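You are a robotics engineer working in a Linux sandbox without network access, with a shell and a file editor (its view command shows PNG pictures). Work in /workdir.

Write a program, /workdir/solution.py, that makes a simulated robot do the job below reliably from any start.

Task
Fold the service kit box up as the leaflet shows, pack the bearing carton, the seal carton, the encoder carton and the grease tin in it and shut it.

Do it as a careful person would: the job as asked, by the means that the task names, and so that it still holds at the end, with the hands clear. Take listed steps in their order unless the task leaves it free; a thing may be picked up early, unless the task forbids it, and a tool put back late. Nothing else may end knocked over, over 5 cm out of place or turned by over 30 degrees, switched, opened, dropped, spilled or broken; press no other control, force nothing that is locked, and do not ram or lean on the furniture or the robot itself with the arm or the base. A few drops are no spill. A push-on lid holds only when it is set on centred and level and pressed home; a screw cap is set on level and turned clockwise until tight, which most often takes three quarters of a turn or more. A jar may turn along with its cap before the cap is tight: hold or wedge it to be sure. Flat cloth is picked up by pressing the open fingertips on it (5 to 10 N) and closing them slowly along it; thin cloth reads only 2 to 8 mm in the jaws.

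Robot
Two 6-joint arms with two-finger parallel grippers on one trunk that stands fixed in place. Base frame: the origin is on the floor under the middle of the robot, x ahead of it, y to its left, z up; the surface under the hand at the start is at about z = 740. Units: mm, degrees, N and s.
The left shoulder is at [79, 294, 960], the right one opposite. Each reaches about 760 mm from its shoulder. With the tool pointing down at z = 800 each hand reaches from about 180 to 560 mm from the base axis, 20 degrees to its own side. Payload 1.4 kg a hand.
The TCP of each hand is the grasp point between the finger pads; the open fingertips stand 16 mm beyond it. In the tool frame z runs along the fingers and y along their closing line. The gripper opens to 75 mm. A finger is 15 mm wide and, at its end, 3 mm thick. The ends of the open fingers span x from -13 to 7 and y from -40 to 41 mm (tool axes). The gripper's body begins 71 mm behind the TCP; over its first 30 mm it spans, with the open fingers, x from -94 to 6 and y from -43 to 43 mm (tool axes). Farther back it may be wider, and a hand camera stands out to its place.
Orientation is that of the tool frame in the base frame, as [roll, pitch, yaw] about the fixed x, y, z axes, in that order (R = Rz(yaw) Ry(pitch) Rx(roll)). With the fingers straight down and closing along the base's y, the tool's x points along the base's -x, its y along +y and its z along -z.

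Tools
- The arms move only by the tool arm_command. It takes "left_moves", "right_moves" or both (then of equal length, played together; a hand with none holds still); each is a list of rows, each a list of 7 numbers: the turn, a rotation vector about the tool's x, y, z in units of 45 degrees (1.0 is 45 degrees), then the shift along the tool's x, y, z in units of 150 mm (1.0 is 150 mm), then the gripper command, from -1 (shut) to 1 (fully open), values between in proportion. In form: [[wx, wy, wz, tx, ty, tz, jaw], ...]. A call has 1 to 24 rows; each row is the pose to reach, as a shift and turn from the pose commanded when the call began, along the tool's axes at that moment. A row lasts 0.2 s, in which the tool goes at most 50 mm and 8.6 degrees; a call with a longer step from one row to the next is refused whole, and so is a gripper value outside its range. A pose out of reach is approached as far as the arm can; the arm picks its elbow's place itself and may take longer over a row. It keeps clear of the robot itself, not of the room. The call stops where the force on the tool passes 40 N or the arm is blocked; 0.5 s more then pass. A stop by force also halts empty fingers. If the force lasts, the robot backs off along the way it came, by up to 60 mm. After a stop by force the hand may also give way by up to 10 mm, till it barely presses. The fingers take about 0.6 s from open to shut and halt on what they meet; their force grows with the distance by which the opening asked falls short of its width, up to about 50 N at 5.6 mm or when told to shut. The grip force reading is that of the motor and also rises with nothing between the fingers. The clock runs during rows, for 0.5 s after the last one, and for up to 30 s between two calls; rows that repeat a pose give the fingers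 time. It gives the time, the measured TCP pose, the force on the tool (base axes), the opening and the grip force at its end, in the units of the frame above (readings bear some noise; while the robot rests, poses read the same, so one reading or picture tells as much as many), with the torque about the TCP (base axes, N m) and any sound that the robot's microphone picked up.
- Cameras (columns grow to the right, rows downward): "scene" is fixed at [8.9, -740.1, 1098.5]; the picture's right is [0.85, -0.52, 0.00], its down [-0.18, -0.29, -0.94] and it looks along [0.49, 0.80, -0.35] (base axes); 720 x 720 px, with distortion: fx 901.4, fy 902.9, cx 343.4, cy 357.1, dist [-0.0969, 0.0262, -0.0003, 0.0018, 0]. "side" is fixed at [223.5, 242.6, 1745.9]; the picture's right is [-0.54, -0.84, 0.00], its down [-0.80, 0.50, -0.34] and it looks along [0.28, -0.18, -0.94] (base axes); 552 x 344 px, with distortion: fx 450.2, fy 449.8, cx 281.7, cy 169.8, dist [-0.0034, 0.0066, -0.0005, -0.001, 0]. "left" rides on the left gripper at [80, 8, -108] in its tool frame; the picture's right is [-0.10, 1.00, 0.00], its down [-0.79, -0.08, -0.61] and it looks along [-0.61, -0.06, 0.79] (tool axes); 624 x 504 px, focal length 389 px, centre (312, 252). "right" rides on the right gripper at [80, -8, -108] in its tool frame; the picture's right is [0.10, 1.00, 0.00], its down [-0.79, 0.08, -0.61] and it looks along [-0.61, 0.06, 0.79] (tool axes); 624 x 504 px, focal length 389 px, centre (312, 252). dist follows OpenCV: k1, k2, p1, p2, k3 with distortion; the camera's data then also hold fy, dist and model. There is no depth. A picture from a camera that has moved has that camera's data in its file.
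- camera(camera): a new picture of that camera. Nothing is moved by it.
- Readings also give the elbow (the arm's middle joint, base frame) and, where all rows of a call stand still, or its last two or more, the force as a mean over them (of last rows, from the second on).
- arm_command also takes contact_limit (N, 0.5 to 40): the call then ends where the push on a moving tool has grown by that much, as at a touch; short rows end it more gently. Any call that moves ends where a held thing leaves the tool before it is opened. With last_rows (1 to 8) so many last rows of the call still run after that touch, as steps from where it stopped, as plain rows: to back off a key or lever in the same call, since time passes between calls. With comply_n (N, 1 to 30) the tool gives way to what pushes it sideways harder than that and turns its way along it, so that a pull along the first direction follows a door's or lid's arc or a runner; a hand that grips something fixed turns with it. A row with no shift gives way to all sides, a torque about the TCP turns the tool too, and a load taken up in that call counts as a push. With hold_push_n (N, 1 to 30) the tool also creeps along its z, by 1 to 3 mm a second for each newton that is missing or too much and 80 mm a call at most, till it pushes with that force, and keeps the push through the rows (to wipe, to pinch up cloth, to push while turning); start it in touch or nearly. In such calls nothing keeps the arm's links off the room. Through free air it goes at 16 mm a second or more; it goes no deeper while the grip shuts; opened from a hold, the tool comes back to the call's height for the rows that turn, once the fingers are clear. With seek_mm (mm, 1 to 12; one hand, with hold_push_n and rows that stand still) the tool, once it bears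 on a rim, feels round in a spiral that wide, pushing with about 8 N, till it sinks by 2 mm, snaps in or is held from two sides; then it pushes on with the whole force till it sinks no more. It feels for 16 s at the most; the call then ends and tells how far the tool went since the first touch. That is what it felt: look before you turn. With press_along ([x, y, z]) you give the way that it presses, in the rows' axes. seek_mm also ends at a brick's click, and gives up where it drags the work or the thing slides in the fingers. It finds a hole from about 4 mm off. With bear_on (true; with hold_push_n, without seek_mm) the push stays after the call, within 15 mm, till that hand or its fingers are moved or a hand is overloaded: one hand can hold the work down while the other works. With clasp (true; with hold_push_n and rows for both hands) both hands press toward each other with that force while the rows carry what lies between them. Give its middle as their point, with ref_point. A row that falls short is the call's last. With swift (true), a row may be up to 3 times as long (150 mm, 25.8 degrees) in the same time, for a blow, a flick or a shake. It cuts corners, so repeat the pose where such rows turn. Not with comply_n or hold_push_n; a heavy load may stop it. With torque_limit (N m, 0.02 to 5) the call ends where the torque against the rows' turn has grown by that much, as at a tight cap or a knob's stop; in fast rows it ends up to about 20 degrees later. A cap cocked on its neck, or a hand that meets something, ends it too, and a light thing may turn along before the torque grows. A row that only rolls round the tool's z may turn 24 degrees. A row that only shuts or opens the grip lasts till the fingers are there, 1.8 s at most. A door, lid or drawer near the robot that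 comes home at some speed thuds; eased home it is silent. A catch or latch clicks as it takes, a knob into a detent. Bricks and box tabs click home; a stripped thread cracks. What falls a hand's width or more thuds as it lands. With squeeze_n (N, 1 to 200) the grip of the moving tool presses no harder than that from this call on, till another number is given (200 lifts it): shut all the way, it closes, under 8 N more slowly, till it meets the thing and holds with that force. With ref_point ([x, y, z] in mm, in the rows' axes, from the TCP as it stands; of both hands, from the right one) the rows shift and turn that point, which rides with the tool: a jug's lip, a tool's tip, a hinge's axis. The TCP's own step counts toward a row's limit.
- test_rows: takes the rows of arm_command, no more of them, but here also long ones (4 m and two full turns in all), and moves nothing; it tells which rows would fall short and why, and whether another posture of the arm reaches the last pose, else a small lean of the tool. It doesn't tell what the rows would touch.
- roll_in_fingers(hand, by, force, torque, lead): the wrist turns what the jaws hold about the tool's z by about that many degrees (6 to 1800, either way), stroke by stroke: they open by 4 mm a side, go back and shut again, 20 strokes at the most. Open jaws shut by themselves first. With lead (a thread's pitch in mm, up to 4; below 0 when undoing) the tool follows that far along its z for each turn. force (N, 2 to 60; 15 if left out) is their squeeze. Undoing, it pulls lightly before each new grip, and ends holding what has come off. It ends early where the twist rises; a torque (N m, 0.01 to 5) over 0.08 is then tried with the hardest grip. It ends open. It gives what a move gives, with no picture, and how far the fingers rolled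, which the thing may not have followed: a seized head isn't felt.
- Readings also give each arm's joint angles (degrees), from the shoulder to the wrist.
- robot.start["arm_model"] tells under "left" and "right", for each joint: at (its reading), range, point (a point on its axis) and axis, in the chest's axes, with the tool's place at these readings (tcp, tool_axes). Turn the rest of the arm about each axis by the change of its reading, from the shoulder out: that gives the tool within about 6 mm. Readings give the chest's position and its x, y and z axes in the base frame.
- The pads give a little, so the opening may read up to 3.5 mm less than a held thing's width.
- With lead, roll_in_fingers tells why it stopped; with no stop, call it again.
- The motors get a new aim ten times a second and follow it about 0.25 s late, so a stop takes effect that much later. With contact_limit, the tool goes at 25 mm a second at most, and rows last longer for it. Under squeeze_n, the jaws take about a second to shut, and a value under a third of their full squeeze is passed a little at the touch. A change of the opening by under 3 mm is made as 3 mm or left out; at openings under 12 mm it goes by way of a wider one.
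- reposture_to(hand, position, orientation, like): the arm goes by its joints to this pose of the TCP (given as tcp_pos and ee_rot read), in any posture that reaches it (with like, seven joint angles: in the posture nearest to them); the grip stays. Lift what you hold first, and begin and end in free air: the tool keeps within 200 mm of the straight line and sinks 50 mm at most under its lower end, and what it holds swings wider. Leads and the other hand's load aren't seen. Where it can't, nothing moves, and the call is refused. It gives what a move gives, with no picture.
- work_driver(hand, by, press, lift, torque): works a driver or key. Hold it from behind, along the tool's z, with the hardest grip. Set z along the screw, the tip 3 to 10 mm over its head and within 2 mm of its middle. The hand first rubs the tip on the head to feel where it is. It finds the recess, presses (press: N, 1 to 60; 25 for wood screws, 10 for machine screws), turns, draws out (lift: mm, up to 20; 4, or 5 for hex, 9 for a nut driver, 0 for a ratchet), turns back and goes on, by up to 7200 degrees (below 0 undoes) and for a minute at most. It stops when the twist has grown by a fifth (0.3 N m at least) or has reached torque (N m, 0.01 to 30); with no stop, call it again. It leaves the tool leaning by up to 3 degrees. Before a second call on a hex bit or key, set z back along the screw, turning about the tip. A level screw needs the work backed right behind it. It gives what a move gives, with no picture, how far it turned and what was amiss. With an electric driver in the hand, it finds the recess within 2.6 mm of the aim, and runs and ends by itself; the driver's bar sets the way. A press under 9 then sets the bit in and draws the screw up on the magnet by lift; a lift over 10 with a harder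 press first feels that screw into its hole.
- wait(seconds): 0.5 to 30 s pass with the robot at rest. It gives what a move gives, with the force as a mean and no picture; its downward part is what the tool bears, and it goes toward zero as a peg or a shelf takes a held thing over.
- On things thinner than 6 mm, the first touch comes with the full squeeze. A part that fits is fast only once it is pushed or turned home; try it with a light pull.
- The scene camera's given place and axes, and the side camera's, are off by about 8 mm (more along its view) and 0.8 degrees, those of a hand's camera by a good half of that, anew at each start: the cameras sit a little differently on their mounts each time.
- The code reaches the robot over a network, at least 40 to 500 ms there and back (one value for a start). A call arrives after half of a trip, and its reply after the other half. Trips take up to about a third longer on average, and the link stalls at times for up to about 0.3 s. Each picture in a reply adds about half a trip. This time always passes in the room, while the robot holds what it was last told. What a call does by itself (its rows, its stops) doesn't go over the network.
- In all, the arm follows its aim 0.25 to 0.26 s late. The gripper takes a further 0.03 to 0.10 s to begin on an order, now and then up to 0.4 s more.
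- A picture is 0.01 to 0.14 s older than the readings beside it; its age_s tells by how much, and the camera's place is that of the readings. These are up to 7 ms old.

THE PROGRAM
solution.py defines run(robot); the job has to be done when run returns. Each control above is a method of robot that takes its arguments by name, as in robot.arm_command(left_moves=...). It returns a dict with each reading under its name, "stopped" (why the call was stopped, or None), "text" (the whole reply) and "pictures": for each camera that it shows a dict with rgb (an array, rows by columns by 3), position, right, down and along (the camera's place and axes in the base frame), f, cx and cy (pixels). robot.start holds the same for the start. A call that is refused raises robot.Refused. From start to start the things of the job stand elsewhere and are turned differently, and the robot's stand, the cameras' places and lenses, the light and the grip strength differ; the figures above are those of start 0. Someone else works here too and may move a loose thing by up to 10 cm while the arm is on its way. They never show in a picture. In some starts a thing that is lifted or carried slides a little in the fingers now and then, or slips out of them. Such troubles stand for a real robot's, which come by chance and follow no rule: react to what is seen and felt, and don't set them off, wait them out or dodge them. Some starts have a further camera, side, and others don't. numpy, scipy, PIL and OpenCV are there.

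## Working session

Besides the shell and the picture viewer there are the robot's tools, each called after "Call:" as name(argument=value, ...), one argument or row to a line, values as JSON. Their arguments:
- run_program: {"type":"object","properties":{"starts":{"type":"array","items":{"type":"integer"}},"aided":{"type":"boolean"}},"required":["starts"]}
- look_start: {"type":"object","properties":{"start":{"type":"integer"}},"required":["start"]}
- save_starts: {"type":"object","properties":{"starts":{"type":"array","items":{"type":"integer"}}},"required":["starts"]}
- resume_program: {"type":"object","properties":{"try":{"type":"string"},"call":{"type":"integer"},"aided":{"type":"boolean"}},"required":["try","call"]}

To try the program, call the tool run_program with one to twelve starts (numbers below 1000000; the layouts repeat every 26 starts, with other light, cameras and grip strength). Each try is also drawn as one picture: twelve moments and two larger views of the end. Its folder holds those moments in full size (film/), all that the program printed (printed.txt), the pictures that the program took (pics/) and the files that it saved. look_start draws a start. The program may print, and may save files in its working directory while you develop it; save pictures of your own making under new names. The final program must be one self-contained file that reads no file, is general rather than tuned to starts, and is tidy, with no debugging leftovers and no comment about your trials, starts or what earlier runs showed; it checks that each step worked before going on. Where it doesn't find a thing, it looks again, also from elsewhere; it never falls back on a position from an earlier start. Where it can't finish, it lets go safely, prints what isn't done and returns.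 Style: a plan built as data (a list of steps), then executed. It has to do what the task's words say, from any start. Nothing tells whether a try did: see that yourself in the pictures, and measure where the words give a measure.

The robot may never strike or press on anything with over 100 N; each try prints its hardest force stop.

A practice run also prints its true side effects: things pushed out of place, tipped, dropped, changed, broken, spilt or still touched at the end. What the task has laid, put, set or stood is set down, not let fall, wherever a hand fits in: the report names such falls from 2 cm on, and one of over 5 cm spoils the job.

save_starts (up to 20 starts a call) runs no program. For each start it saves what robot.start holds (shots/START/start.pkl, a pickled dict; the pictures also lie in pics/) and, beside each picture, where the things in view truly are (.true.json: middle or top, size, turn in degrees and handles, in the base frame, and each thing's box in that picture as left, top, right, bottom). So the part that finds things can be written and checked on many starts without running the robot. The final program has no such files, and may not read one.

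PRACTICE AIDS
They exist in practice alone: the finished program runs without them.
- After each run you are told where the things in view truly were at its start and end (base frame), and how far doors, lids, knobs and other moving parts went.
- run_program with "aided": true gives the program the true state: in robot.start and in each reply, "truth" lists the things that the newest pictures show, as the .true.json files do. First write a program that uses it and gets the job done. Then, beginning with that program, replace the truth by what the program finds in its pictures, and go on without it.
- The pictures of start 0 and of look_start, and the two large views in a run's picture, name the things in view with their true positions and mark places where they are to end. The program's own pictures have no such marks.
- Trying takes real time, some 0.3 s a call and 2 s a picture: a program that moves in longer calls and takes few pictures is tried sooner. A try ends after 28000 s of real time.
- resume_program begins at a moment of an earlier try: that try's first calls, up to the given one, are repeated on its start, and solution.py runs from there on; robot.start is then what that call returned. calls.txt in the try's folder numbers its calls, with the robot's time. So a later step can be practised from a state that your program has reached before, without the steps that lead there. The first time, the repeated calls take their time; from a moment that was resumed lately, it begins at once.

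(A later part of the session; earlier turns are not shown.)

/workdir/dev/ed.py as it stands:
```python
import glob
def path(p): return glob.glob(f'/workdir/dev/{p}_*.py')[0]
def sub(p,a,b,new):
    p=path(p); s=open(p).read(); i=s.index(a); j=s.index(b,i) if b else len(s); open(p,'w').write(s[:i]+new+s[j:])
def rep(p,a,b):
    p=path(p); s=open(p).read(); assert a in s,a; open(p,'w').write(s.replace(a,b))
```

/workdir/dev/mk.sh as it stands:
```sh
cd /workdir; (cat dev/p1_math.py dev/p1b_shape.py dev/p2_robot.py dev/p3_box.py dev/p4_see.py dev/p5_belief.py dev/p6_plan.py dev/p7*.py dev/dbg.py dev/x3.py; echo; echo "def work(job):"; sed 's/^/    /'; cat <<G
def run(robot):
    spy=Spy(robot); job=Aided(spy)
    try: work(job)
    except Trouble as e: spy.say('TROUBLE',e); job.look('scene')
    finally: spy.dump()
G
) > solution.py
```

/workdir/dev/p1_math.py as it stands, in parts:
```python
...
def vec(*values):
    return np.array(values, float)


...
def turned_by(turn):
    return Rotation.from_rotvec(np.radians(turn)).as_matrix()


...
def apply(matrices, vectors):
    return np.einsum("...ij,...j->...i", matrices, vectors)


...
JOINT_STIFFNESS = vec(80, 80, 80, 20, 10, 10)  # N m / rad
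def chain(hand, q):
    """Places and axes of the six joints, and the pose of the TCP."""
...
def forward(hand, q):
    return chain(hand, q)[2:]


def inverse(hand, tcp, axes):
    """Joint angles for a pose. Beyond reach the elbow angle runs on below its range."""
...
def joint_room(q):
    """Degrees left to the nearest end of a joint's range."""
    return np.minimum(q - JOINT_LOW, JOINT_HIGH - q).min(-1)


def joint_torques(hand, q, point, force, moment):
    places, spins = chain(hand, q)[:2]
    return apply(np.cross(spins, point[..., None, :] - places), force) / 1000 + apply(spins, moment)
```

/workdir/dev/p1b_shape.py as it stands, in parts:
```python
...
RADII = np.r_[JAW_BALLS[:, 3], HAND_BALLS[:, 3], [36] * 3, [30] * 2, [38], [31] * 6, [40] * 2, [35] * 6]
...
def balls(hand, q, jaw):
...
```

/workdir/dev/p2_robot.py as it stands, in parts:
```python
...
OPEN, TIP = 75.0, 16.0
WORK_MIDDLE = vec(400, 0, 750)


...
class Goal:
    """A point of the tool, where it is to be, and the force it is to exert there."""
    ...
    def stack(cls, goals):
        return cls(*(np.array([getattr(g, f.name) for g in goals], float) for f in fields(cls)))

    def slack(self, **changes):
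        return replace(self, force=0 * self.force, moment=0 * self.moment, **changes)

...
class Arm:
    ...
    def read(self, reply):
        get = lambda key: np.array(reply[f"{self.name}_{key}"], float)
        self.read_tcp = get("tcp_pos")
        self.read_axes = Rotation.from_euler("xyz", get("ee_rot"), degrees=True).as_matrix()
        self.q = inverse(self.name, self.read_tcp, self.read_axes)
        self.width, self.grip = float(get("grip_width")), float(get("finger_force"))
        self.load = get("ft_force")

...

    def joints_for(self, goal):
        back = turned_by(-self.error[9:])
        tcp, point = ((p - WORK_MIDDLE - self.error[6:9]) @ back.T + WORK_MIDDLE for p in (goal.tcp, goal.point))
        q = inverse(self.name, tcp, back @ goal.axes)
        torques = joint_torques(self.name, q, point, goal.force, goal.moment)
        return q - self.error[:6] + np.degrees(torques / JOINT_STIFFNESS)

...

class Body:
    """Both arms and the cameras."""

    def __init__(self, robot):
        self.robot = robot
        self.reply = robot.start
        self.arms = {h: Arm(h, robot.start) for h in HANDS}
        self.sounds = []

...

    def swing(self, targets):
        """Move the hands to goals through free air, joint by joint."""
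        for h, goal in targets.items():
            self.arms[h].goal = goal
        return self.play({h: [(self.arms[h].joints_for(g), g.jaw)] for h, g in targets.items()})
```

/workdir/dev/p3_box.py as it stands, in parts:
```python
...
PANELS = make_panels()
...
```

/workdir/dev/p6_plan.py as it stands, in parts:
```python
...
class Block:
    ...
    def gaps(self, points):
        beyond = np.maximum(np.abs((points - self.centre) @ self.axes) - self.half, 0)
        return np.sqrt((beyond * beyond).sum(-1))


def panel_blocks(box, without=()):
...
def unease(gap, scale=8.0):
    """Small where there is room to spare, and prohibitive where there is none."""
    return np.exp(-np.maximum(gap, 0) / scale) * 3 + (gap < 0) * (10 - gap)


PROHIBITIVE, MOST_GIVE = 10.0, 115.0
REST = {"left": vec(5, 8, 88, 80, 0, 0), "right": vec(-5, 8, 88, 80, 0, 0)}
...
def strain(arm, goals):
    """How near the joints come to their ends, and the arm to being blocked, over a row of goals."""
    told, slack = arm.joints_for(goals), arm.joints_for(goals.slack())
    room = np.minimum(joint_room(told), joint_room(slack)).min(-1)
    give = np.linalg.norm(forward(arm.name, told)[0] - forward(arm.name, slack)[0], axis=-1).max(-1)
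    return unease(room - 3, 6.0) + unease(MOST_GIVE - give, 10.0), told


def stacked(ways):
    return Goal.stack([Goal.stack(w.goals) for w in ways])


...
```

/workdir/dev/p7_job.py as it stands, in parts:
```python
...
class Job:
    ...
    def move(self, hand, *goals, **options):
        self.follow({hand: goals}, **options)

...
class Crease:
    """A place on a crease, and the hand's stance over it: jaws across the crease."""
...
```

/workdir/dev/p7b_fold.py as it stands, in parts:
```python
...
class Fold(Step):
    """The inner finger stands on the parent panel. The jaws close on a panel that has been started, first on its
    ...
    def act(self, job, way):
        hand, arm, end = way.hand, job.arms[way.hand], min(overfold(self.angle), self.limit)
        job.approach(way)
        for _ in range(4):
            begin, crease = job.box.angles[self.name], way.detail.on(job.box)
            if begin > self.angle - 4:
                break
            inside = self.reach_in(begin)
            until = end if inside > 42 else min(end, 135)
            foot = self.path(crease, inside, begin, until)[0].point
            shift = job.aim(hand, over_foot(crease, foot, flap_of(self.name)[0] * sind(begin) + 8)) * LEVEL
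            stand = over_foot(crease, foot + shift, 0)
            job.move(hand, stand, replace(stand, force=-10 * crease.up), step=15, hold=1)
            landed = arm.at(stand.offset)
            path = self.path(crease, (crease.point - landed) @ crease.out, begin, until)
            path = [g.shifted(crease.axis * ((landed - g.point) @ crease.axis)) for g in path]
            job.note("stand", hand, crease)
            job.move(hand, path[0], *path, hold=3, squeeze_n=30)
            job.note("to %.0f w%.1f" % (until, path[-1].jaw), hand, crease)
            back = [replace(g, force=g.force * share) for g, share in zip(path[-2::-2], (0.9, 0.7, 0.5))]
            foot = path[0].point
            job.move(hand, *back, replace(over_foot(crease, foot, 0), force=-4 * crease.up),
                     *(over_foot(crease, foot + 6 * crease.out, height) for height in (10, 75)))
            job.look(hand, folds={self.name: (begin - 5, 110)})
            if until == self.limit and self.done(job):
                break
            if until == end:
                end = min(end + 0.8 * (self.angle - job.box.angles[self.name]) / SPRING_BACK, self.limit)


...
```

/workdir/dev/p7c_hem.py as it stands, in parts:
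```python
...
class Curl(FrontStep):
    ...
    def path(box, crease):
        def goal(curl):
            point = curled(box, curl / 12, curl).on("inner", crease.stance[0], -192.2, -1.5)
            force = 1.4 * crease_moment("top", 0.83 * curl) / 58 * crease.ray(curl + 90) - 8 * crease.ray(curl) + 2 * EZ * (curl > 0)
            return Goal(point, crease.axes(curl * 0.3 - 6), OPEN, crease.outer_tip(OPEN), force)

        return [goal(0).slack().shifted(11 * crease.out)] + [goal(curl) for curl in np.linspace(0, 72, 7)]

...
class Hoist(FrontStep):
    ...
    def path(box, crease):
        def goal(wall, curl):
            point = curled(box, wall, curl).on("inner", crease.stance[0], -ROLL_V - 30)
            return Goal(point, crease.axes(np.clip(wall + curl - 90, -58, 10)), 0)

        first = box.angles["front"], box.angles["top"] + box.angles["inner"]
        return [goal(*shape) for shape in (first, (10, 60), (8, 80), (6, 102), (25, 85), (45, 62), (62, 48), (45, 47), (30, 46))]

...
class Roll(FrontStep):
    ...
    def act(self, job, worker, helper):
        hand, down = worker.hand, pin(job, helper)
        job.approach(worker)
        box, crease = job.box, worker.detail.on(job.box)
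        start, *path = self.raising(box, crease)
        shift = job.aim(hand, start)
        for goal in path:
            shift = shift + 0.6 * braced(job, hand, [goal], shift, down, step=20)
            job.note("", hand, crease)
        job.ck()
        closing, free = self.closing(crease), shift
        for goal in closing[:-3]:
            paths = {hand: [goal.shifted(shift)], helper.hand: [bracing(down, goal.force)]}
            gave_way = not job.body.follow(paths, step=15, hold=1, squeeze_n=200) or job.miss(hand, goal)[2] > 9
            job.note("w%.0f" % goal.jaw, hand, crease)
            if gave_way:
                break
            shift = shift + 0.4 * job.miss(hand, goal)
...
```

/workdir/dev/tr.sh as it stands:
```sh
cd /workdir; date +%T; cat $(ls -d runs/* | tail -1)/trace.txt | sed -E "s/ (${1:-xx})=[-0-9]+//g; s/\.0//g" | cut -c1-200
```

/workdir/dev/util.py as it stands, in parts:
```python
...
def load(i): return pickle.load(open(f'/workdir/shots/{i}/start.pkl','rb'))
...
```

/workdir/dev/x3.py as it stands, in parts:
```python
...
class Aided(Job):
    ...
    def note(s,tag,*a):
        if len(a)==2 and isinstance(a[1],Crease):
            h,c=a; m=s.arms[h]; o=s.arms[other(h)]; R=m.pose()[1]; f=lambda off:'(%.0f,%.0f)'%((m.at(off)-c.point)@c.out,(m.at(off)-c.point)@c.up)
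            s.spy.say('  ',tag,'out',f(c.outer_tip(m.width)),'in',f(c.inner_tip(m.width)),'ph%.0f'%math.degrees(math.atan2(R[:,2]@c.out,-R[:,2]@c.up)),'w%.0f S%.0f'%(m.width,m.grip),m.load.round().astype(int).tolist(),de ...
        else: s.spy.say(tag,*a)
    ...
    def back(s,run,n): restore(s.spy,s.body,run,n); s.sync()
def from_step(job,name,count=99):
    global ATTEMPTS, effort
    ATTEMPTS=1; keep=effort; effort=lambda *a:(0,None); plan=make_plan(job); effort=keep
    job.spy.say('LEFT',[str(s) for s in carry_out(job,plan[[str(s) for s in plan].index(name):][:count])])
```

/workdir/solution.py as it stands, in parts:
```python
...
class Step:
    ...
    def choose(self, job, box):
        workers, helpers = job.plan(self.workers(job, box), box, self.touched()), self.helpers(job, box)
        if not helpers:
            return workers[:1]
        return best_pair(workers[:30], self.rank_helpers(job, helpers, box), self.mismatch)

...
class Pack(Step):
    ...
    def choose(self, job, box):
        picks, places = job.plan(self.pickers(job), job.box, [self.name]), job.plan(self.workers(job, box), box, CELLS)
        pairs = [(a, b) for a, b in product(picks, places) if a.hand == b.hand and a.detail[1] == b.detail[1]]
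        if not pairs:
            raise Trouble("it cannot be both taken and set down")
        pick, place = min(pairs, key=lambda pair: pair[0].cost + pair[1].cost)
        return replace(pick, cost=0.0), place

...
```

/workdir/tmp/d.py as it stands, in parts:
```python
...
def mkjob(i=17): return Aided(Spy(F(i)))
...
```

View /workdir/runs/084_start17/film.png

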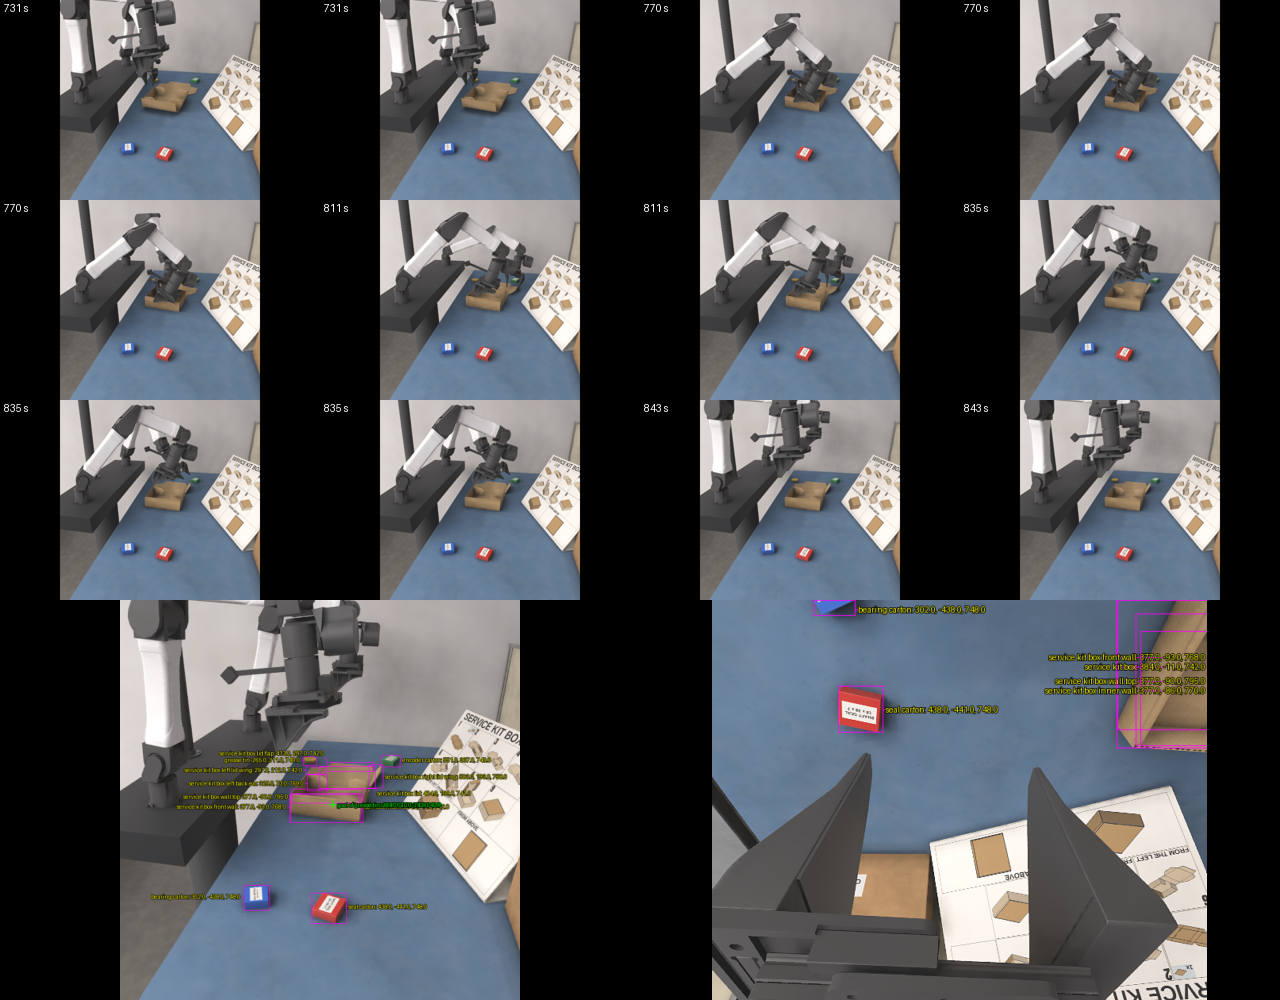

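```bash
cd /workdir/tmp; cat d.py | head -30; cat > f1.py <<'E'
from d import *
job=mkjob('084',364) if True else None
E
grep -h "blocked" ../runs/*/trace.txt | grep -v TROUBLE | cut -c1-120 | sort | uniq -c | sort -rn | head; grep -h -o "[0-9]*mm [0-9]*°" ../runs/*/trace.txt | sort -n | uniq | tail -12 | tr '\n' ' '
```

```text
import sys; sys.path.insert(0,'/workdir'); sys.path.insert(0,'/workdir/dev')
import os; os.chdir('/workdir/tmp')
from solution import *
import util
np.set_printoptions(precision=1,suppress=True,linewidth=170)
class F:
    Refused=ValueError
    def __init__(s,i): s.start=util.load(i); s.start['truth']=list(util.truth(i).values())
def mkjob(i=17): return Aided(Spy(F(i)))
def why(job,ways,blocks,n=4):
    out=[]
    for w in ways:
        g=Goal.stack(w.goals); a=job.arms[w.hand]; told=a.joints_for(g); true=inverse(w.hand,g.tcp,g.axes); sl=a.joints_for(g.slack())
        room=np.minimum(joint_room(told),joint_room(sl)); P=balls(w.hand,true,g.jaw); T=balls(w.hand,told,g.jaw)
        give=np.linalg.norm(forward(w.hand,told)[0]-forward(w.hand,sl)[0],axis=-1)
        su=self_unease(T); ru=room_unease(P,blocks)
        j=np.minimum(told-JOINT_LOW,JOINT_HIGH-told).argmin(-1)
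        out.append((unease(room.min()-1,5.)+su.max()+ru.max()+unease(MOST_GIVE-give.max(),10.),w,room,j,su,ru,give))
    for c,w,room,j,su,ru,give in sorted(out,key=lambda o:o[0])[:n]:
        print('  %.1f'%c,w.hand,getattr(w.detail,'stance',w.detail),'room',room.round(),'j',j+1,'give',give.round(),'self',su,'env',ru)
def verbose(job):
    def plan(ways,box,without=()):
        if len(ways)<500: why(job,ways,job.blocks(without,box))
        return Job.plan(job,ways,box,without)
    job.plan=plan
      1 88    ! stopped in row 5 (right hand): the arm was blocked (hand on something outside); the commanded pose is now the me
      1 75    ! stopped in row 9 (right hand): the arm was blocked (hand on something outside); the commanded pose is now the me
      1 62    ! stopped in row 6 (right hand): the arm was blocked; the commanded pose is now the measured one
      1 613    ! stopped in row 14 (left hand): the arm was blocked (hand on something outside); the commanded pose is now the m
      1 58    ! stopped in row 4 (right hand): the arm was blocked; the commanded pose is now the measured one
      1 57    ! stopped in row 5 (right hand): the arm was blocked (hand on something outside); the commanded pose is now the me
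      1 46    ! stopped in row 6 (right hand): the arm was blocked (hand on something outside); the commanded pose is now the me
      1 43    ! stopped in row 6 (right hand): the arm was blocked (hand on something outside); the commanded pose is now the me
      1 38    ! stopped in row 3 (right hand): the arm was blocked (hand on something outside); the commanded pose is now the me
      1 371    ! stopped in row 14 (left hand): the arm was blocked (hand on something outside); the commanded pose is now the m
105mm 18° 105mm 21° 106mm 17° 108mm 17° 108mm 19° 108mm 22° 117mm 21° 118mm 24° 119mm 15° 125mm 20° 129mm 21° 151mm 27° 
```

```bash
cd /workdir/tmp; grep -l "613    ! stopped in row 14" ../runs/*/trace.txt; grep -h -B3 -A3 "613    ! stopped in row 14" ../runs/*/trace.txt | cut -c1-170 | sed -E "s/ (lbe|rbe|lfe|rfe|ls|rs|fw|wt|iw)=[-0-9]+//g"; cat > f1.py <<'E'
from d import *
job=mkjob(); job.back('084',364)
c=Crease(job.box,'wing+',205,-1,-10); p=Fold.path(c,29,31,135); g=Goal.stack(p); a=job.arms['left']
told,sl=a.joints_for(g),a.joints_for(g.slack())
print(np.linalg.norm(forward('left',told)[0]-forward('left',sl)[0],axis=-1)); print(told-sl); print(sl)
P=balls('left',inverse('left',g.tcp,g.axes),g.jaw)
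for n,b in zip(PANELS,panel_blocks(job.box)): 
    gp=(b.gaps(P[:,10:])-RADII[10:]); 
    if gp.min()<25: print(n,gp.min(1),gp.argmin(1)+10)
E
python3 f1.py
```

```text
../runs/071_start17/trace.txt
612 look llw=89 bw=88 l=95 lf=86 rlw=88 box [396.0, -124.0, 741.0] 1.0 0 t=982/38
612     free [1.0, -122.0, 66.0] [7.0, 23.0, 47.0] [-2.  1. -0.] [ 0. -2.  8.]
612 CHECKPOINT 612
613    ! stopped in row 14 (left hand): the arm was blocked (hand on something outside); the commanded pose is now the measured one
613 TROUBLE stopped in row 14 (left hand): the arm was blocked (hand on something outside); the commanded pose is now the measured one
614 look llw=89 bw=88 l=92 lf=88 rlw=88 box [394.0, -126.0, 741.0] 2.0 0 t=986/42
[ 79.7  85.5  92.2  99.1 105.6 111.1 115.  106.5 106.6]
[[-0.2  6.2  3.2 -1.1  7.6 -1.3]
 [-0.2  6.2  3.5  0.5  8.1 -1.7]
 [-0.2  6.2  3.7  2.   8.5 -2.1]
 [-0.2  6.1  3.9  3.5  8.8 -2.5]
 [-0.2  6.1  4.1  5.   9.1 -2.9]
 [-0.2  6.1  4.2  6.3  9.3 -3.2]
 [-0.2  6.1  4.2  7.5  9.3 -3.5]
 [-0.2  5.2  4.1  7.7  7.6 -3.2]
 [-0.2  5.2  4.1  7.8  7.6 -3.2]]
[[-22.   58.7  69.9  51.5  -5.8  74.6]
 [-22.6  52.4  81.8  40.   -7.4  73.9]
 [-23.3  47.1  92.2  28.9  -9.   73.3]
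 [-24.1  42.9 101.7  17.7 -10.8  72.8]
 [-24.9  39.7 110.3   6.4 -12.8  72.4]
 [-25.9  37.7 118.1  -5.4 -14.9  72.2]
 [-26.9  37.1 125.1 -17.7 -17.1  72.2]
 [-27.1  37.3 126.5 -19.6 -17.4  72. ]
 [-27.3  37.4 127.  -20.3 -17.5  71.9]]
back [34.5 33.8 32.6 31.2 29.3 27.2 24.8 24.6 24.6] [18 18 18 18 18 18 18 18 18]
lid [23.1 22.5 21.5 20.2 18.7 16.8 14.7 14.5 14.5] [16 16 16 16 16 16 16 16 16]
wing+ [ 3.1  7.9 15.8 24.3 31.8 37.9 42.3 41.5 40.8] [17 17 17 17 17 17 17 17 17]
back ear+ [19.8 19.  18.2 17.5 17.3 17.9 19.  19.1 19.1] [22 22 22 22 22 22 22 22 22]
```

```bash
cd /workdir/dev; python3 - <<'EOF'
from ed import *
sub('p1_math','def joint_torques(','\0','') if False else None
s=open('p1_math.py').read()
s=s[:s.index('def joint_torques(')]+'''def yielding(hand, q, point, force, moment):
    """How far the joints give under a load, and how far that takes the TCP."""
    places, spins, tcp, _ = chain(hand, q)
    turns = (apply(np.cross(spins, point[..., None, :] - places), force) / 1000 + apply(spins, moment)) / JOINT_STIFFNESS
    give = (np.cross(spins, tcp[..., None, :] - places) * turns[..., None]).sum(-2)
    return np.degrees(turns), np.linalg.norm(give, axis=-1)
'''
open('p1_math.py','w').write(s)
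sub('p2_robot','    def joints_for(self, goal):','class Body:','''    def demands(self, goal):
        """The joint readings at a goal, how much farther the joints are sent for its force, and the way that this asks of the TCP."""
        back = turned_by(-self.error[9:])
        tcp, point = ((p - WORK_MIDDLE - self.error[6:9]) @ back.T + WORK_MIDDLE for p in (goal.tcp, goal.point))
        q = inverse(self.name, tcp, back @ goal.axes)
        turns, give = yielding(self.name, q, point, goal.force, goal.moment)
        return q - self.error[:6], turns * (MOST_GIVE / np.maximum(give, MOST_GIVE))[..., None], give

    def joints_for(self, goal):
        return sum(self.demands(goal)[:2])


''')
rep('p2_robot','WORK_MIDDLE = vec(400, 0, 750)','WORK_MIDDLE = vec(400, 0, 750)\nMOST_GIVE = 102.0  # an arm that trails its command by much more counts as blocked')
rep('p6_plan','PROHIBITIVE, MOST_GIVE = 10.0, 115.0','PROHIBITIVE = 10.0')
sub('p6_plan','    told, slack = arm.joints_for(goals)','def stacked','''    slack, turns, give = arm.demands(goals)
    room = np.minimum(joint_room(slack + turns), joint_room(slack)).min(-1)
    return unease(room - 3, 6.0) + unease(1.22 * MOST_GIVE - give.max(-1), 13.0), slack + turns


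''')
sub('p2_robot','    def swing(self, targets):','\0','') if False else None
s=open('p2_robot.py').read(); s=s[:s.index('\n    def swing(self, targets):')]; open('p2_robot.py','w').write(s)
EOF
grep -n "exerted\|swing\|joint_torques" p*.py; cd ..; cat > tmp/body.txt <<'E'
job.back('084',364)
from_step(job,'fold wing+')
E
bash dev/mk.sh < tmp/body.txt
```

```text
p2_robot.py:87:        torques = joint_torques(self.name, q, point, goal.force, goal.moment)
p2_robot.py:90:    def exerted(self, offset=(0, 0, TIP)):
p2_robot.py:176:    def swing(self, targets):Traceback (most recent call last):
  File "<stdin>", line 12, in <module>
  File "/workdir/dev/ed.py", line 4, in sub
    p=path(p); s=open(p).read(); i=s.index(a); j=s.index(b,i) if b else len(s); open(p,'w').write(s[:i]+new+s[j:])
  File "/workdir/dev/ed.py", line 2, in path
    def path(p): return glob.glob(f'/workdir/dev/{p}_*.py')[0]
                        ~~~~~~~~~~~~~~~~~~~~~~~~~~~~~~~~~~~^^^
IndexError: list index out of range
```

Call:
resume_program(
  try="084_start17",
  call=364,
  aided=true,
)

```text
start 17: the program crashed; ended at 819 s after 0 calls; force stops 0; side effects: none; picture: runs/085_start17/film.png
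truly, at the start (base frame, mm): service kit box middle [391.0, -77.0, 741.0], turned 0.0 degrees; bearing carton middle [302.0, -438.0, 748.0], turned 109.0 degrees; service kit box inside top [391.0, -75.0, 743.0], turned 0.0 degrees; seal carton middle [438.0, -441.0, 748.0], turned -105.0 degrees; encoder carton middle [551.0, 367.0, 749.0], turned 67.0 degrees; grease tin middle [265.0, 311.0, 749.0], turned 45.0 degrees; service kit box left back ear middle [273.0, 31.0, 741.0], turned to 0.0 degrees (shut 90.0, open 0.0); service kit box left lid wing middle [284.0, 138.0, 741.0], turned to 0.0 degrees (shut 90.0, open 0.0); service kit box back wall middle [391.0, 31.0, 741.0], turned to -0.0 degrees (shut 90.0, open 0.0); service kit box left side middle [272.0, -76.0, 741.0], turned to 0.0 degrees (shut 90.0, open 0.0); service kit box lid middle [391.0, 134.0, 741.0], turned to 0.0 degrees (shut 90.0, open 0.0); service kit box left front ear middle [272.0, -184.0, 741.0], turned to -0.0 degrees (shut 90.0, open 0.0); service kit box front wall middle [390.0, -185.0, 741.0], turned to -0.0 degrees (shut 90.0, open 0.0); service kit box wall top middle [390.0, -215.0, 741.0], turned to -0.0 degrees (shut 90.0, open 0.0); service kit box inner wall middle [390.0, -244.0, 741.0], turned to -0.0 degrees (shut 90.0, open 0.0); service kit box lid flap middle [391.0, 233.0, 741.0], turned to 0.0 degrees (shut 90.0, open 0.0)
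truly, at the end (base frame, mm): service kit box middle [392.0, -7.0, 742.0], turned -9.0 degrees; bearing carton middle [302.0, -438.0, 748.0], turned 109.0 degrees; service kit box inside top [393.0, -5.0, 743.0], turned -9.0 degrees; seal carton middle [438.0, -441.0, 748.0], turned -105.0 degrees; encoder carton middle [551.0, 367.0, 749.0], turned 67.0 degrees; grease tin middle [265.0, 311.0, 749.0], turned 45.0 degrees; service kit box wall top middle [380.0, -84.0, 795.0], turned to 80.2 degrees (shut 90.0, open 0.0); service kit box left front ear middle [318.0, -74.0, 769.0], turned to 89.6 degrees (shut 90.0, open 0.0); service kit box inner wall middle [380.0, -80.0, 770.0], turned to 98.9 degrees (shut 90.0, open 0.0); service kit box front wall middle [379.0, -87.0, 768.0], turned to 89.5 degrees (shut 90.0, open 0.0); service kit box right lid wing middle [530.0, 188.0, 752.0], turned to 31.3 degrees (shut 90.0, open 0.0); service kit box left side middle [301.0, 8.0, 768.0], turned to 88.7 degrees (shut 90.0, open 0.0); service kit box lid flap middle [442.0, 299.0, 742.0], turned to 0.4 degrees (shut 90.0, open 0.0); service kit box lid middle [426.0, 202.0, 741.0], turned to 0.0 degrees (shut 90.0, open 0.0); service kit box right side middle [483.0, -21.0, 768.0], turned to 88.8 degrees (shut 90.0, open 0.0); service kit box left back ear middle [343.0, 81.0, 769.0], turned to 88.6 degrees (shut 90.0, open 0.0)
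truly, parts that move: service kit box left back ear turns from 90 (shut) to 0 (open) degrees: 0 at the start, 0 to 88.8 on the way, 88.6 at the end; service kit box left lid wing turns from 90 (shut) to 0 (open) degrees: 0 at the start, 0 to 0 on the way, 0 at the end; service kit box back wall turns from 90 (shut) to 0 (open) degrees: -0 at the start, -0 to -0 on the way, 0 at the end; service kit box left side turns from 90 (shut) to 0 (open) degrees: 0 at the start, 0 to 88.8 on the way, 88.7 at the end; service kit box lid turns from 90 (shut) to 0 (open) degrees: 0 at the start, 0 to 0.1 on the way, 0 at the end; service kit box left front ear turns from 90 (shut) to 0 (open) degrees: -0 at the start, -0 to 89.6 on the way, 89.6 at the end; service kit box front wall turns from 90 (shut) to 0 (open) degrees: -0 at the start, -0 to 89.5 on the way, 89.5 at the end; service kit box wall top turns from 90 (shut) to 0 (open) degrees: -0 at the start, -0 to 80.2 on the way, 80.2 at the end
Traceback (most recent call last):
  File "solution.py", line 2095, in run
    try: work(job)
         ~~~~^^^^^
  File "solution.py", line 2092, in work
    from_step(job,'fold wing+')
    ~~~~~~~~~^^^^^^^^^^^^^^^^^^
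  File "solution.py", line 2088, in from_step
    job.spy.say('LEFT',[str(s) for s in carry_out(job,plan[[str(s) for s in plan].index(name):][:count])])
                                        ~~~~~~~~~^^^^^^^^^^^^^^^^^^^^^^^^^^^^^^^^^^^^^^^^^^^^^^^^^^^^^^^
  File "solution.py", line 2007, in carry_out
    step.act(job, *arrange(job, plan[k:]))
                   ~~~~~~~^^^^^^^^^^^^^^^
  File "solution.py", line 1296, in arrange
    cost, ways = effort(job, steps[0], job.box)
                 ~~~~~~^^^^^^^^^^^^^^^^^^^^^^^^
  File "solution.py", line 1251, in effort
    ways = step.choose(job, box)
  File "solution.py", line 1049, in choose
    workers, helpers = job.plan(self.workers(job, box), box, self.touched()), self.helpers(job, box)
                       ~~~~~~~~^^^^^^^^^^^^^^^^^^^^^^^^^^^^^^^^^^^^^^^^^^^^^
  File "solution.py", line 932, in plan
    ways = rank(self.body, ways, self.blocks(without, box), self.edge)
  File "solution.py", line 832, in rank
    cost, told = strain(body.arms[hand], goals)
                 ~~~~~~^^^^^^^^^^^^^^^^^^^^^^^^
  File "solution.py", line 814, in strain
    told, slack = arm.joints_for(goals), arm.joints_for(goals.slack())
                  ~~~~~~~~~~~~~~^^^^^^^
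  File "solution.py", line 260, in joints_for
    torques = joint_torques(self.name, q, point, goal.force, goal.moment)
              ^^^^^^^^^^^^^
NameError: name 'joint_torques' is not defined
```

```bash
cd /workdir; bash dev/tr.sh 'lbe|rbe|lfe|rfe|ls|rs|fw|wt|iw' | grep -v "  touch\|  stand\|  roll\|  to 1\|CHECK" | cut -c1-150 | awk '!(/ look /&&p==$3$4$5){print} {p=(/ look /)?$3$4$5:""}'
```

```text
06:17:34
```

```bash
cd /workdir/dev; cat > ed.py <<'E'
import glob
def path(p): return (glob.glob(f'/workdir/dev/{p}_*.py')+glob.glob(f'/workdir/dev/{p}.py'))[0]
def sub(p,a,b,new):
    p=path(p); s=open(p).read(); i=s.index(a); j=s.index(b,i) if b else len(s); open(p,'w').write(s[:i]+new+s[j:])
def rep(p,a,b):
    p=path(p); s=open(p).read(); assert a in s,a; open(p,'w').write(s.replace(a,b))
E
python3 - <<'EOF'
from ed import *
sub('p2','    def joints_for(self, goal):','class Body:','''    def demands(self, goal):
        """The joint readings at a goal, how much farther the joints are sent for its force, and the way that this asks of the TCP."""
        back = turned_by(-self.error[9:])
        tcp, point = ((p - WORK_MIDDLE - self.error[6:9]) @ back.T + WORK_MIDDLE for p in (goal.tcp, goal.point))
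        q = inverse(self.name, tcp, back @ goal.axes)
        turns, give = yielding(self.name, q, point, goal.force, goal.moment)
        return q - self.error[:6], turns * (MOST_GIVE / np.maximum(give, MOST_GIVE))[..., None], give

    def joints_for(self, goal):
        return sum(self.demands(goal)[:2])


''')
rep('p2','WORK_MIDDLE = vec(400, 0, 750)','WORK_MIDDLE = vec(400, 0, 750)\nMOST_GIVE = 102.0  # an arm that trails its command by much more counts as blocked')
rep('p6','PROHIBITIVE, MOST_GIVE = 10.0, 115.0','PROHIBITIVE = 10.0')
sub('p6','    told, slack = arm.joints_for(goals)','def stacked','''    slack, turns, give = arm.demands(goals)
    room = np.minimum(joint_room(slack + turns), joint_room(slack)).min(-1)
    return unease(room - 3, 6.0) + unease(1.22 * MOST_GIVE - give.max(-1), 13.0), slack + turns


''')
sub('p2','\n    def swing(self, targets):','','')
EOF
cd ..; bash dev/mk.sh < tmp/body.txt; cd tmp; python3 -c "
from d import *
job=mkjob(); job.back('084',364); print([(w.hand,w.detail.stance,w.cost) for w in Fold('wing+',92,85).choose(job,job.box)])"; python3 -m pyflakes ../solution.py 2>/dev/null | head
```

```text
[('left', (205, -1, -10), np.float64(1.2748434963619453))]
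```

Call:
resume_program(
  try="084_start17",
  call=364,
  aided=true,
)

```text
start 17: the program ran to its end; ended at 841 s after 14 calls; force stops 1, the hardest at 40 N; side effects: none; picture: runs/086_start17/film.png
truly, at the start (base frame, mm): service kit box middle [391.0, -77.0, 741.0], turned 0.0 degrees; bearing carton middle [302.0, -438.0, 748.0], turned 109.0 degrees; service kit box inside top [391.0, -75.0, 743.0], turned 0.0 degrees; seal carton middle [438.0, -441.0, 748.0], turned -105.0 degrees; encoder carton middle [551.0, 367.0, 749.0], turned 67.0 degrees; grease tin middle [265.0, 311.0, 749.0], turned 45.0 degrees; service kit box left back ear middle [273.0, 31.0, 741.0], turned to 0.0 degrees (shut 90.0, open 0.0); service kit box left lid wing middle [284.0, 138.0, 741.0], turned to 0.0 degrees (shut 90.0, open 0.0); service kit box back wall middle [391.0, 31.0, 741.0], turned to -0.0 degrees (shut 90.0, open 0.0); service kit box left side middle [272.0, -76.0, 741.0], turned to 0.0 degrees (shut 90.0, open 0.0); service kit box lid middle [391.0, 134.0, 741.0], turned to 0.0 degrees (shut 90.0, open 0.0); service kit box left front ear middle [272.0, -184.0, 741.0], turned to -0.0 degrees (shut 90.0, open 0.0); service kit box front wall middle [390.0, -185.0, 741.0], turned to -0.0 degrees (shut 90.0, open 0.0); service kit box wall top middle [390.0, -215.0, 741.0], turned to -0.0 degrees (shut 90.0, open 0.0); service kit box inner wall middle [390.0, -244.0, 741.0], turned to -0.0 degrees (shut 90.0, open 0.0); service kit box lid flap middle [391.0, 233.0, 741.0], turned to 0.0 degrees (shut 90.0, open 0.0)
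truly, at the end (base frame, mm): service kit box middle [384.0, -10.0, 742.0], turned -7.0 degrees; bearing carton middle [302.0, -438.0, 748.0], turned 109.0 degrees; service kit box inside top [384.0, -8.0, 743.0], turned -7.0 degrees; seal carton middle [438.0, -441.0, 748.0], turned -105.0 degrees; encoder carton middle [551.0, 367.0, 749.0], turned 67.0 degrees; grease tin middle [265.0, 311.0, 749.0], turned 45.0 degrees; service kit box lid flap middle [419.0, 298.0, 742.0], turned to 0.8 degrees (shut 90.0, open 0.0); service kit box left lid wing middle [302.0, 215.0, 742.0], turned to 0.5 degrees (shut 90.0, open 0.0); service kit box lid middle [408.0, 200.0, 741.0], turned to 0.0 degrees (shut 90.0, open 0.0); service kit box wall top middle [375.0, -88.0, 795.0], turned to 80.2 degrees (shut 90.0, open 0.0); service kit box right lid wing middle [513.0, 191.0, 752.0], turned to 29.5 degrees (shut 90.0, open 0.0); service kit box front wall middle [375.0, -91.0, 768.0], turned to 89.5 degrees (shut 90.0, open 0.0); service kit box inner wall middle [376.0, -84.0, 770.0], turned to 98.9 degrees (shut 90.0, open 0.0); service kit box left back ear middle [331.0, 76.0, 769.0], turned to 88.5 degrees (shut 90.0, open 0.0); service kit box back wall middle [396.0, 98.0, 742.0], turned to -0.0 degrees (shut 90.0, open 0.0); service kit box right back ear middle [456.0, 65.0, 769.0], turned to 81.5 degrees (shut 90.0, open 0.0)
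truly, parts that move: service kit box left back ear turns from 90 (shut) to 0 (open) degrees: 0 at the start, 0 to 88.6 on the way, 88.5 at the end; service kit box left lid wing turns from 90 (shut) to 0 (open) degrees: 0 at the start, 0 to 0.5 on the way, 0.5 at the end; service kit box back wall turns from 90 (shut) to 0 (open) degrees: -0 at the start, -0.1 to -0 on the way, -0 at the end; service kit box left side turns from 90 (shut) to 0 (open) degrees: 0 at the start, 0 to 88.7 on the way, 88.7 at the end; service kit box lid turns from 90 (shut) to 0 (open) degrees: 0 at the start, 0 to 0 on the way, 0 at the end; service kit box left front ear turns from 90 (shut) to 0 (open) degrees: -0 at the start, -0 to 89.6 on the way, 89.6 at the end; service kit box front wall turns from 90 (shut) to 0 (open) degrees: -0 at the start, -0 to 89.5 on the way, 89.5 at the end; service kit box wall top turns from 90 (shut) to 0 (open) degrees: -0 at the start, -0 to 80.2 on the way, 80.2 at the end
fold wing+: stopped in row 8 (left hand): the force on the tool passed its limit at 40 N (the readings are from after the stop); the commanded pose is now the measured one
```

```bash
cd /workdir; cat > dev/br.sh <<'E'
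# brief trace
cd /workdir; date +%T; cat ${2:-$(ls -d runs/* | tail -1)}/trace.txt | sed -E "s/ (${1:-xx})=[-0-9]+//g; s/\.0//g; s/np.float64//g" | grep -v "  touch\|  stand\|  roll\|  to 1\|CHECK\|  up \|     out" | cut -c1-150 | awk '{k=$0; sub(/^[0-9]+ /,"",k); sub(/ box .*/,"",k)} !(/ look /&&p==k){print} {if(/ look /)p=k}'
E
bash dev/br.sh 'lbe|rbe|lfe|rfe|ls|rs|fw|wt|iw'
```

```text
06:18:25
364 == fold wing+ [('left', (205, -1, -10), 1.3)]
366 look rlw=31 box [392, -7, 742] -9 0 t=822/2
371    ! stopped in row 8 (left hand): the force on the tool passed its limit at 40 N (the readings are from after the stop); the commanded pose is no
371 TROUBLE fold wing+ stopped in row 8 (left hand): the force on the tool passed its limit at 40 N (the readings are from after the stop); the comman
374 look rlw=30 box [384, -10, 742] -7 0 t=833/8
378 LEFT ['fold wing+', 'pinch wing-', 'fold wing-', 'pinch flap', 'fold flap', 'peel back', 'raise back', 'pack encoder carton', 'pack grease tin', '
```

```bash
cd /workdir; python3 - <<E
import pickle
L=pickle.load(open('runs/086_start17/log.pkl','rb'))
for n,name,r,p in L:
    if name=='arm_command' and n>=370 and n<=372: print(n,r['time'],r['left_tcp_pos'],r['left_ee_rot'],r['left_ft_force'],r['left_grip_width'],r['left_finger_force'])
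    if n==371: print(r['text'][:900])
E
grep -n "stand\| to 1\|roll out\|touch" runs/065_start17/trace.txt | sed -E "s/ (lbe|rbe|lfe|rfe|ls|rs|fw|wt|iw)=[-0-9]+//g; s/\.0//g" | cut -c1-150 | head -30
```

```text
370 826.6 [515.0, 179.4, 754.0] [179.3, -7.5, 83.7] [1.8, -0.9, 8.9] 74.9 0.1
371 828.9 [506.4, 180.5, 770.1] [154.9, -5.1, 86.3] [-0.6, 0.9, 0.9] 43.5 0.1
time: 828.9
left_tcp_pos: [506.4, 180.5, 770.1]
left_ee_rot: [154.9, -5.1, 86.3]
left_ft_force: [-0.6, 0.9, 0.9]
left_wrist_torque: [0.03, -0.1, 0.02]
left_grip_width: 43.5
left_finger_force: 0.1
left_joint angles: [24.8, 42.1, 0.0, 104.4, 11.4, 103.2, -72.6]
left_elbow: [238.9, 217.0, 1156.0]
right_tcp_pos: [344.9, -91.5, 838.1]
right_ee_rot: [-177.7, -20.4, 171.0]
right_ft_force: [-0.2, 0.0, 0.0]
right_wrist_torque: [-0.04, 0.0, -0.04]
right_grip_width: 39.7
right_finger_force: 0.1
right_joint angles: [27.5, 48.7, 0.0, 74.9, 74.4, 79.9, 34.5]
right_elbow: [254.0, -199.1, 1134.1]
left joints allow a turn about the tool's z of: [40.0, -200.0]
chest position: [-0.0, 0.0, 960.0]
chest axes: [[1.0, 0.0, 0.0], [0.0, 1.0, 0.0], [0.0, 0.0, 1.0]]
stops so far: 2, the hardest at 40 N
stopped in row 8 (left hand): the force on the tool passed its limit at 40 N (the readings are from after the sto
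372 830.8 [501.0, 180.8, 849.4] [157.8, -4.9, 85.7] [-3.7, 1.6, -0.1] 67.5 0.0
3:416    stand out (26,-2) in (-49,-3) ph1 w75 S0 [1, 0, 10] 26mm 5° | [1, -1, 0] llw=81 lf=68 rlw=85 [395, -105, 742] 2
5:418    to 155 w23 out (-27,12) in (-45,-2) ph37 w22 S0 [2, 0, 16] 49mm 9° | [0, 0, 0] llw=152 lf=67 rlw=85 [394, -106, 742] 2
7:424    stand out (27,-2) in (-47,-3) ph1 w75 S0 [0, 0, 12] 24mm 5° | [2, 0, 1] llw=86 lf=67 rlw=85 [394, -106, 742] 2
9:426    to 159 w19.9 out (-29,9) in (-44,-2) ph36 w19 S0 [0, -1, 16] 47mm 9° | [1, 0, 1] llw=157 lf=67 rlw=85 [394, -106, 742] 2
13:434    stand out (28,-3) in (-47,-2) ph-1 w75 S0 [2, -1, 9] 23mm 2° | [1, 0, 0] llw=90 lf=67 rlw=85 [394, -106, 742] 2
15:436    to 155 w21.8 out (-32,8) in (-49,-5) ph36 w21 S0 [1, 3, 18] 86mm 18° | [1, 0, 0] llw=90 lf=67 rlw=153 [394, -106, 742] 2
17:442    stand out (28,-3) in (-47,-3) ph-1 w75 S0 [-2, 0, 10] 23mm 2° | [1, 0, 1] llw=90 lf=67 rlw=87 [394, -107, 742] 2
19:444    to 159 w19.6 out (-32,6) in (-49,-5) ph35 w20 S0 [2, 2, 19] 87mm 18° | [1, 1, 0] llw=90 lf=67 rlw=156 [394, -107, 742] 2
```

```bash
cd /workdir/dev; python3 - <<'EOF'
from ed import *
rep('p7b','''            job.move(hand, path[0], *path, hold=3, squeeze_n=30)
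''','''            for goal in path:
                job.move(hand, goal, squeeze_n=30)
                job.note("at w%.1f" % goal.jaw, hand, crease)
''')
EOF
cd ..; cat > tmp/body.txt <<'E'
job.back('084',364)
from_step(job,'fold wing+',1)
E
bash dev/mk.sh < tmp/body.txt
```

```text
(no output)
```

Call:
resume_program(
  try="084_start17",
  call=364,
  aided=true,
)

```text
start 17: the program ran to its end; ended at 849 s after 21 calls; force stops 0; side effects: none; picture: runs/087_start17/film.png
truly, at the start (base frame, mm): service kit box middle [391.0, -77.0, 741.0], turned 0.0 degrees; bearing carton middle [302.0, -438.0, 748.0], turned 109.0 degrees; service kit box inside top [391.0, -75.0, 743.0], turned 0.0 degrees; seal carton middle [438.0, -441.0, 748.0], turned -105.0 degrees; encoder carton middle [551.0, 367.0, 749.0], turned 67.0 degrees; grease tin middle [265.0, 311.0, 749.0], turned 45.0 degrees; service kit box left back ear middle [273.0, 31.0, 741.0], turned to 0.0 degrees (shut 90.0, open 0.0); service kit box left lid wing middle [284.0, 138.0, 741.0], turned to 0.0 degrees (shut 90.0, open 0.0); service kit box back wall middle [391.0, 31.0, 741.0], turned to -0.0 degrees (shut 90.0, open 0.0); service kit box left side middle [272.0, -76.0, 741.0], turned to 0.0 degrees (shut 90.0, open 0.0); service kit box lid middle [391.0, 134.0, 741.0], turned to 0.0 degrees (shut 90.0, open 0.0); service kit box left front ear middle [272.0, -184.0, 741.0], turned to -0.0 degrees (shut 90.0, open 0.0); service kit box front wall middle [390.0, -185.0, 741.0], turned to -0.0 degrees (shut 90.0, open 0.0); service kit box wall top middle [390.0, -215.0, 741.0], turned to -0.0 degrees (shut 90.0, open 0.0); service kit box inner wall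 middle [390.0, -244.0, 741.0], turned to -0.0 degrees (shut 90.0, open 0.0); service kit box lid flap middle [391.0, 233.0, 741.0], turned to 0.0 degrees (shut 90.0, open 0.0)
truly, at the end (base frame, mm): service kit box middle [384.0, -11.0, 742.0], turned -7.0 degrees; bearing carton middle [302.0, -438.0, 748.0], turned 109.0 degrees; service kit box inside top [384.0, -10.0, 743.0], turned -7.0 degrees; seal carton middle [438.0, -441.0, 748.0], turned -105.0 degrees; encoder carton middle [551.0, 367.0, 749.0], turned 67.0 degrees; grease tin middle [265.0, 311.0, 749.0], turned 45.0 degrees; service kit box lid flap middle [419.0, 296.0, 742.0], turned to 0.5 degrees (shut 90.0, open 0.0); service kit box left lid wing middle [301.0, 214.0, 742.0], turned to 0.4 degrees (shut 90.0, open 0.0); service kit box lid middle [408.0, 199.0, 741.0], turned to 0.0 degrees (shut 90.0, open 0.0); service kit box wall top middle [375.0, -89.0, 795.0], turned to 80.2 degrees (shut 90.0, open 0.0); service kit box right lid wing middle [511.0, 190.0, 754.0], turned to 37.6 degrees (shut 90.0, open 0.0); service kit box front wall middle [374.0, -93.0, 768.0], turned to 89.5 degrees (shut 90.0, open 0.0); service kit box inner wall middle [375.0, -86.0, 770.0], turned to 98.9 degrees (shut 90.0, open 0.0); service kit box left back ear middle [330.0, 74.0, 769.0], turned to 88.5 degrees (shut 90.0, open 0.0); service kit box back wall middle [396.0, 96.0, 742.0], turned to -0.0 degrees (shut 90.0, open 0.0); service kit box right back ear middle [456.0, 63.0, 769.0], turned to 81.5 degrees (shut 90.0, open 0.0)
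truly, parts that move: service kit box left back ear turns from 90 (shut) to 0 (open) degrees: 0 at the start, 0 to 88.6 on the way, 88.5 at the end; service kit box left lid wing turns from 90 (shut) to 0 (open) degrees: 0 at the start, 0 to 0.4 on the way, 0.4 at the end; service kit box back wall turns from 90 (shut) to 0 (open) degrees: -0 at the start, -0.3 to -0 on the way, -0 at the end; service kit box left side turns from 90 (shut) to 0 (open) degrees: 0 at the start, 0 to 88.7 on the way, 88.7 at the end; service kit box lid turns from 90 (shut) to 0 (open) degrees: 0 at the start, 0 to 0.2 on the way, 0 at the end; service kit box left front ear turns from 90 (shut) to 0 (open) degrees: -0 at the start, -0 to 89.6 on the way, 89.6 at the end; service kit box front wall turns from 90 (shut) to 0 (open) degrees: -0 at the start, -0 to 89.5 on the way, 89.5 at the end; service kit box wall top turns from 90 (shut) to 0 (open) degrees: -0 at the start, -0 to 80.2 on the way, 80.2 at the end
fold wing+: stopped in row 3 (left hand): the arm was blocked (hand on something outside); the commanded pose is now the measured one
```

```bash
cd /workdir; bash dev/tr.sh 'lbe|rbe|lfe|rfe|ls|rs|fw|wt|iw' | sed -E 's/ \| \[[^]]*\]//' | cut -c1-140 | head -30
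```

```text
06:19:35
364 == fold wing+ [('left', (205, -1, -10), 1.3)]
366 look rlw=31 box [392, -7, 742] -9 0 t=822/2
370    stand out (45,-3) in (-29,-2) ph-1 w75 S0 [2, -2, 9] 30mm 4° rlw=31 [392, -7, 742] -9
371    at w66.2 out (37,-5) in (-29,-5) ph-0 w67 S4 [6, -4, 17] 74mm 11° rlw=35 [393, -7, 742] -9
372    at w63.1 out (33,2) in (-30,-5) ph6 w63 S0 [4, -1, 19] 80mm 13° rlw=47 [393, -7, 742] -9
373    at w59.1 out (27,7) in (-30,-6) ph12 w59 S0 [6, -2, 17] 86mm 14° rlw=57 [393, -7, 742] -9
374    at w54.4 out (23,12) in (-29,-6) ph19 w54 S0 [4, 0, 19] 94mm 16° rlw=65 [392, -7, 742] -9
375    at w49 out (17,15) in (-27,-6) ph26 w48 S0 [4, -1, 17] 97mm 17° rlw=69 [389, -8, 742] -8
376    at w42.9 out (11,17) in (-25,-6) ph33 w43 S0 [3, 0, 14] 100mm 18° rlw=71 [386, -10, 742] -8
377    ! stopped in row 1 (left hand): the held thing left the tool; the commanded pose is now the measured one
378    ! stopped in row 3 (left hand): the arm was blocked (hand on something outside); the commanded pose is now the measured one
378 TROUBLE fold wing+ stopped in row 3 (left hand): the arm was blocked (hand on something outside); the commanded pose is now the measured
381 look rlw=38 box [384, -11, 742] -7 0 t=841/12
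385 LEFT ['fold wing+']
```

```bash
cd /workdir; python3 - <<E
import pickle
L=pickle.load(open('runs/087_start17/log.pkl','rb'))
for n,name,r,p in L:
    if name=='arm_command' and n>=370 and n<=378:
        t={x['name'][16:]:x for x in r['truth']}
        print(n,r['left_wrist_torque'],r['left_joint angles'],[(k,t[k]['centre'],t[k].get('now')) for k in ('right lid wing','lid') if k in t],t[''].get('tilt'))
E
ls runs/087_start17/film; python3 - <<E
from PIL import Image
import glob
f=sorted(glob.glob('/workdir/runs/087_start17/film/*.png'))
im=[Image.open(x) for x in f]; print([i.size for i in im][:3])
E
```

```text
370 [0.07, 0.42, 0.04] [22.6, 61.7, 0.0, 65.1, 54.9, 97.5, -73.6] [('right lid wing', [530.0, 188.0, 752.0], 31.3), ('lid', [426.0, 202.0, 741.0], 0.0)] 0
371 [0.24, 0.58, 0.04] [22.4, 59.7, 0.0, 69.4, 51.6, 97.2, -73.7] [('right lid wing', [530.0, 188.0, 753.0], 35.1), ('lid', [427.0, 202.0, 741.0], 0.1)] 0
372 [0.07, 0.67, 0.03] [23.0, 52.9, 0.0, 82.1, 39.4, 98.1, -73.5] [('right lid wing', [527.0, 189.0, 756.0], 46.6), ('lid', [427.0, 202.0, 741.0], 0.1)] 0
373 [0.24, 0.61, -0.13] [23.7, 47.8, 0.0, 92.5, 28.2, 99.6, -73.1] [('right lid wing', [524.0, 189.0, 759.0], 57.1), ('lid', [427.0, 202.0, 741.0], 0.1)] 0
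374 [0.07, 0.6, -0.01] [24.4, 43.6, 0.0, 102.1, 16.5, 101.3, -72.7] [('right lid wing', [521.0, 190.0, 760.0], 65.4), ('lid', [426.0, 202.0, 741.0], 0.1)] 0
375 [0.05, 0.4, -0.04] [25.2, 40.5, 0.0, 110.8, 4.4, 103.1, -72.4] [('right lid wing', [514.0, 190.0, 761.0], 69.3), ('lid', [421.0, 201.0, 741.0], 0.2)] 0
376 [0.0, 0.26, 0.01] [26.1, 38.9, 0.0, 118.7, -8.5, 105.2, -72.2] [('right lid wing', [507.0, 191.0, 761.0], 71.0), ('lid', [414.0, 200.0, 741.0], 0.2)] 0
377 [0.05, -0.1, 0.0] [26.9, 38.0, 0.0, 125.3, -24.1, 108.4, -72.5] [('right lid wing', [512.0, 190.0, 754.0], 37.6), ('lid', [410.0, 199.0, 741.0], 0.1)] 0
378 [0.05, -0.14, 0.0] [26.8, 38.0, 0.0, 125.4, -23.9, 108.3, -72.8] [('right lid wing', [512.0, 190.0, 754.0], 37.6), ('lid', [409.0, 199.0, 741.0], 0.0)] 0
00_819s.png
01_819s.png
02_819s.png
03_841s.png
04_841s.png
05_841s.png
06_841s.png
07_841s.png
08_841s.png
09_849s.png
10_849s.png
11_849s.png
[(640, 400), (640, 400), (640, 400)]
```

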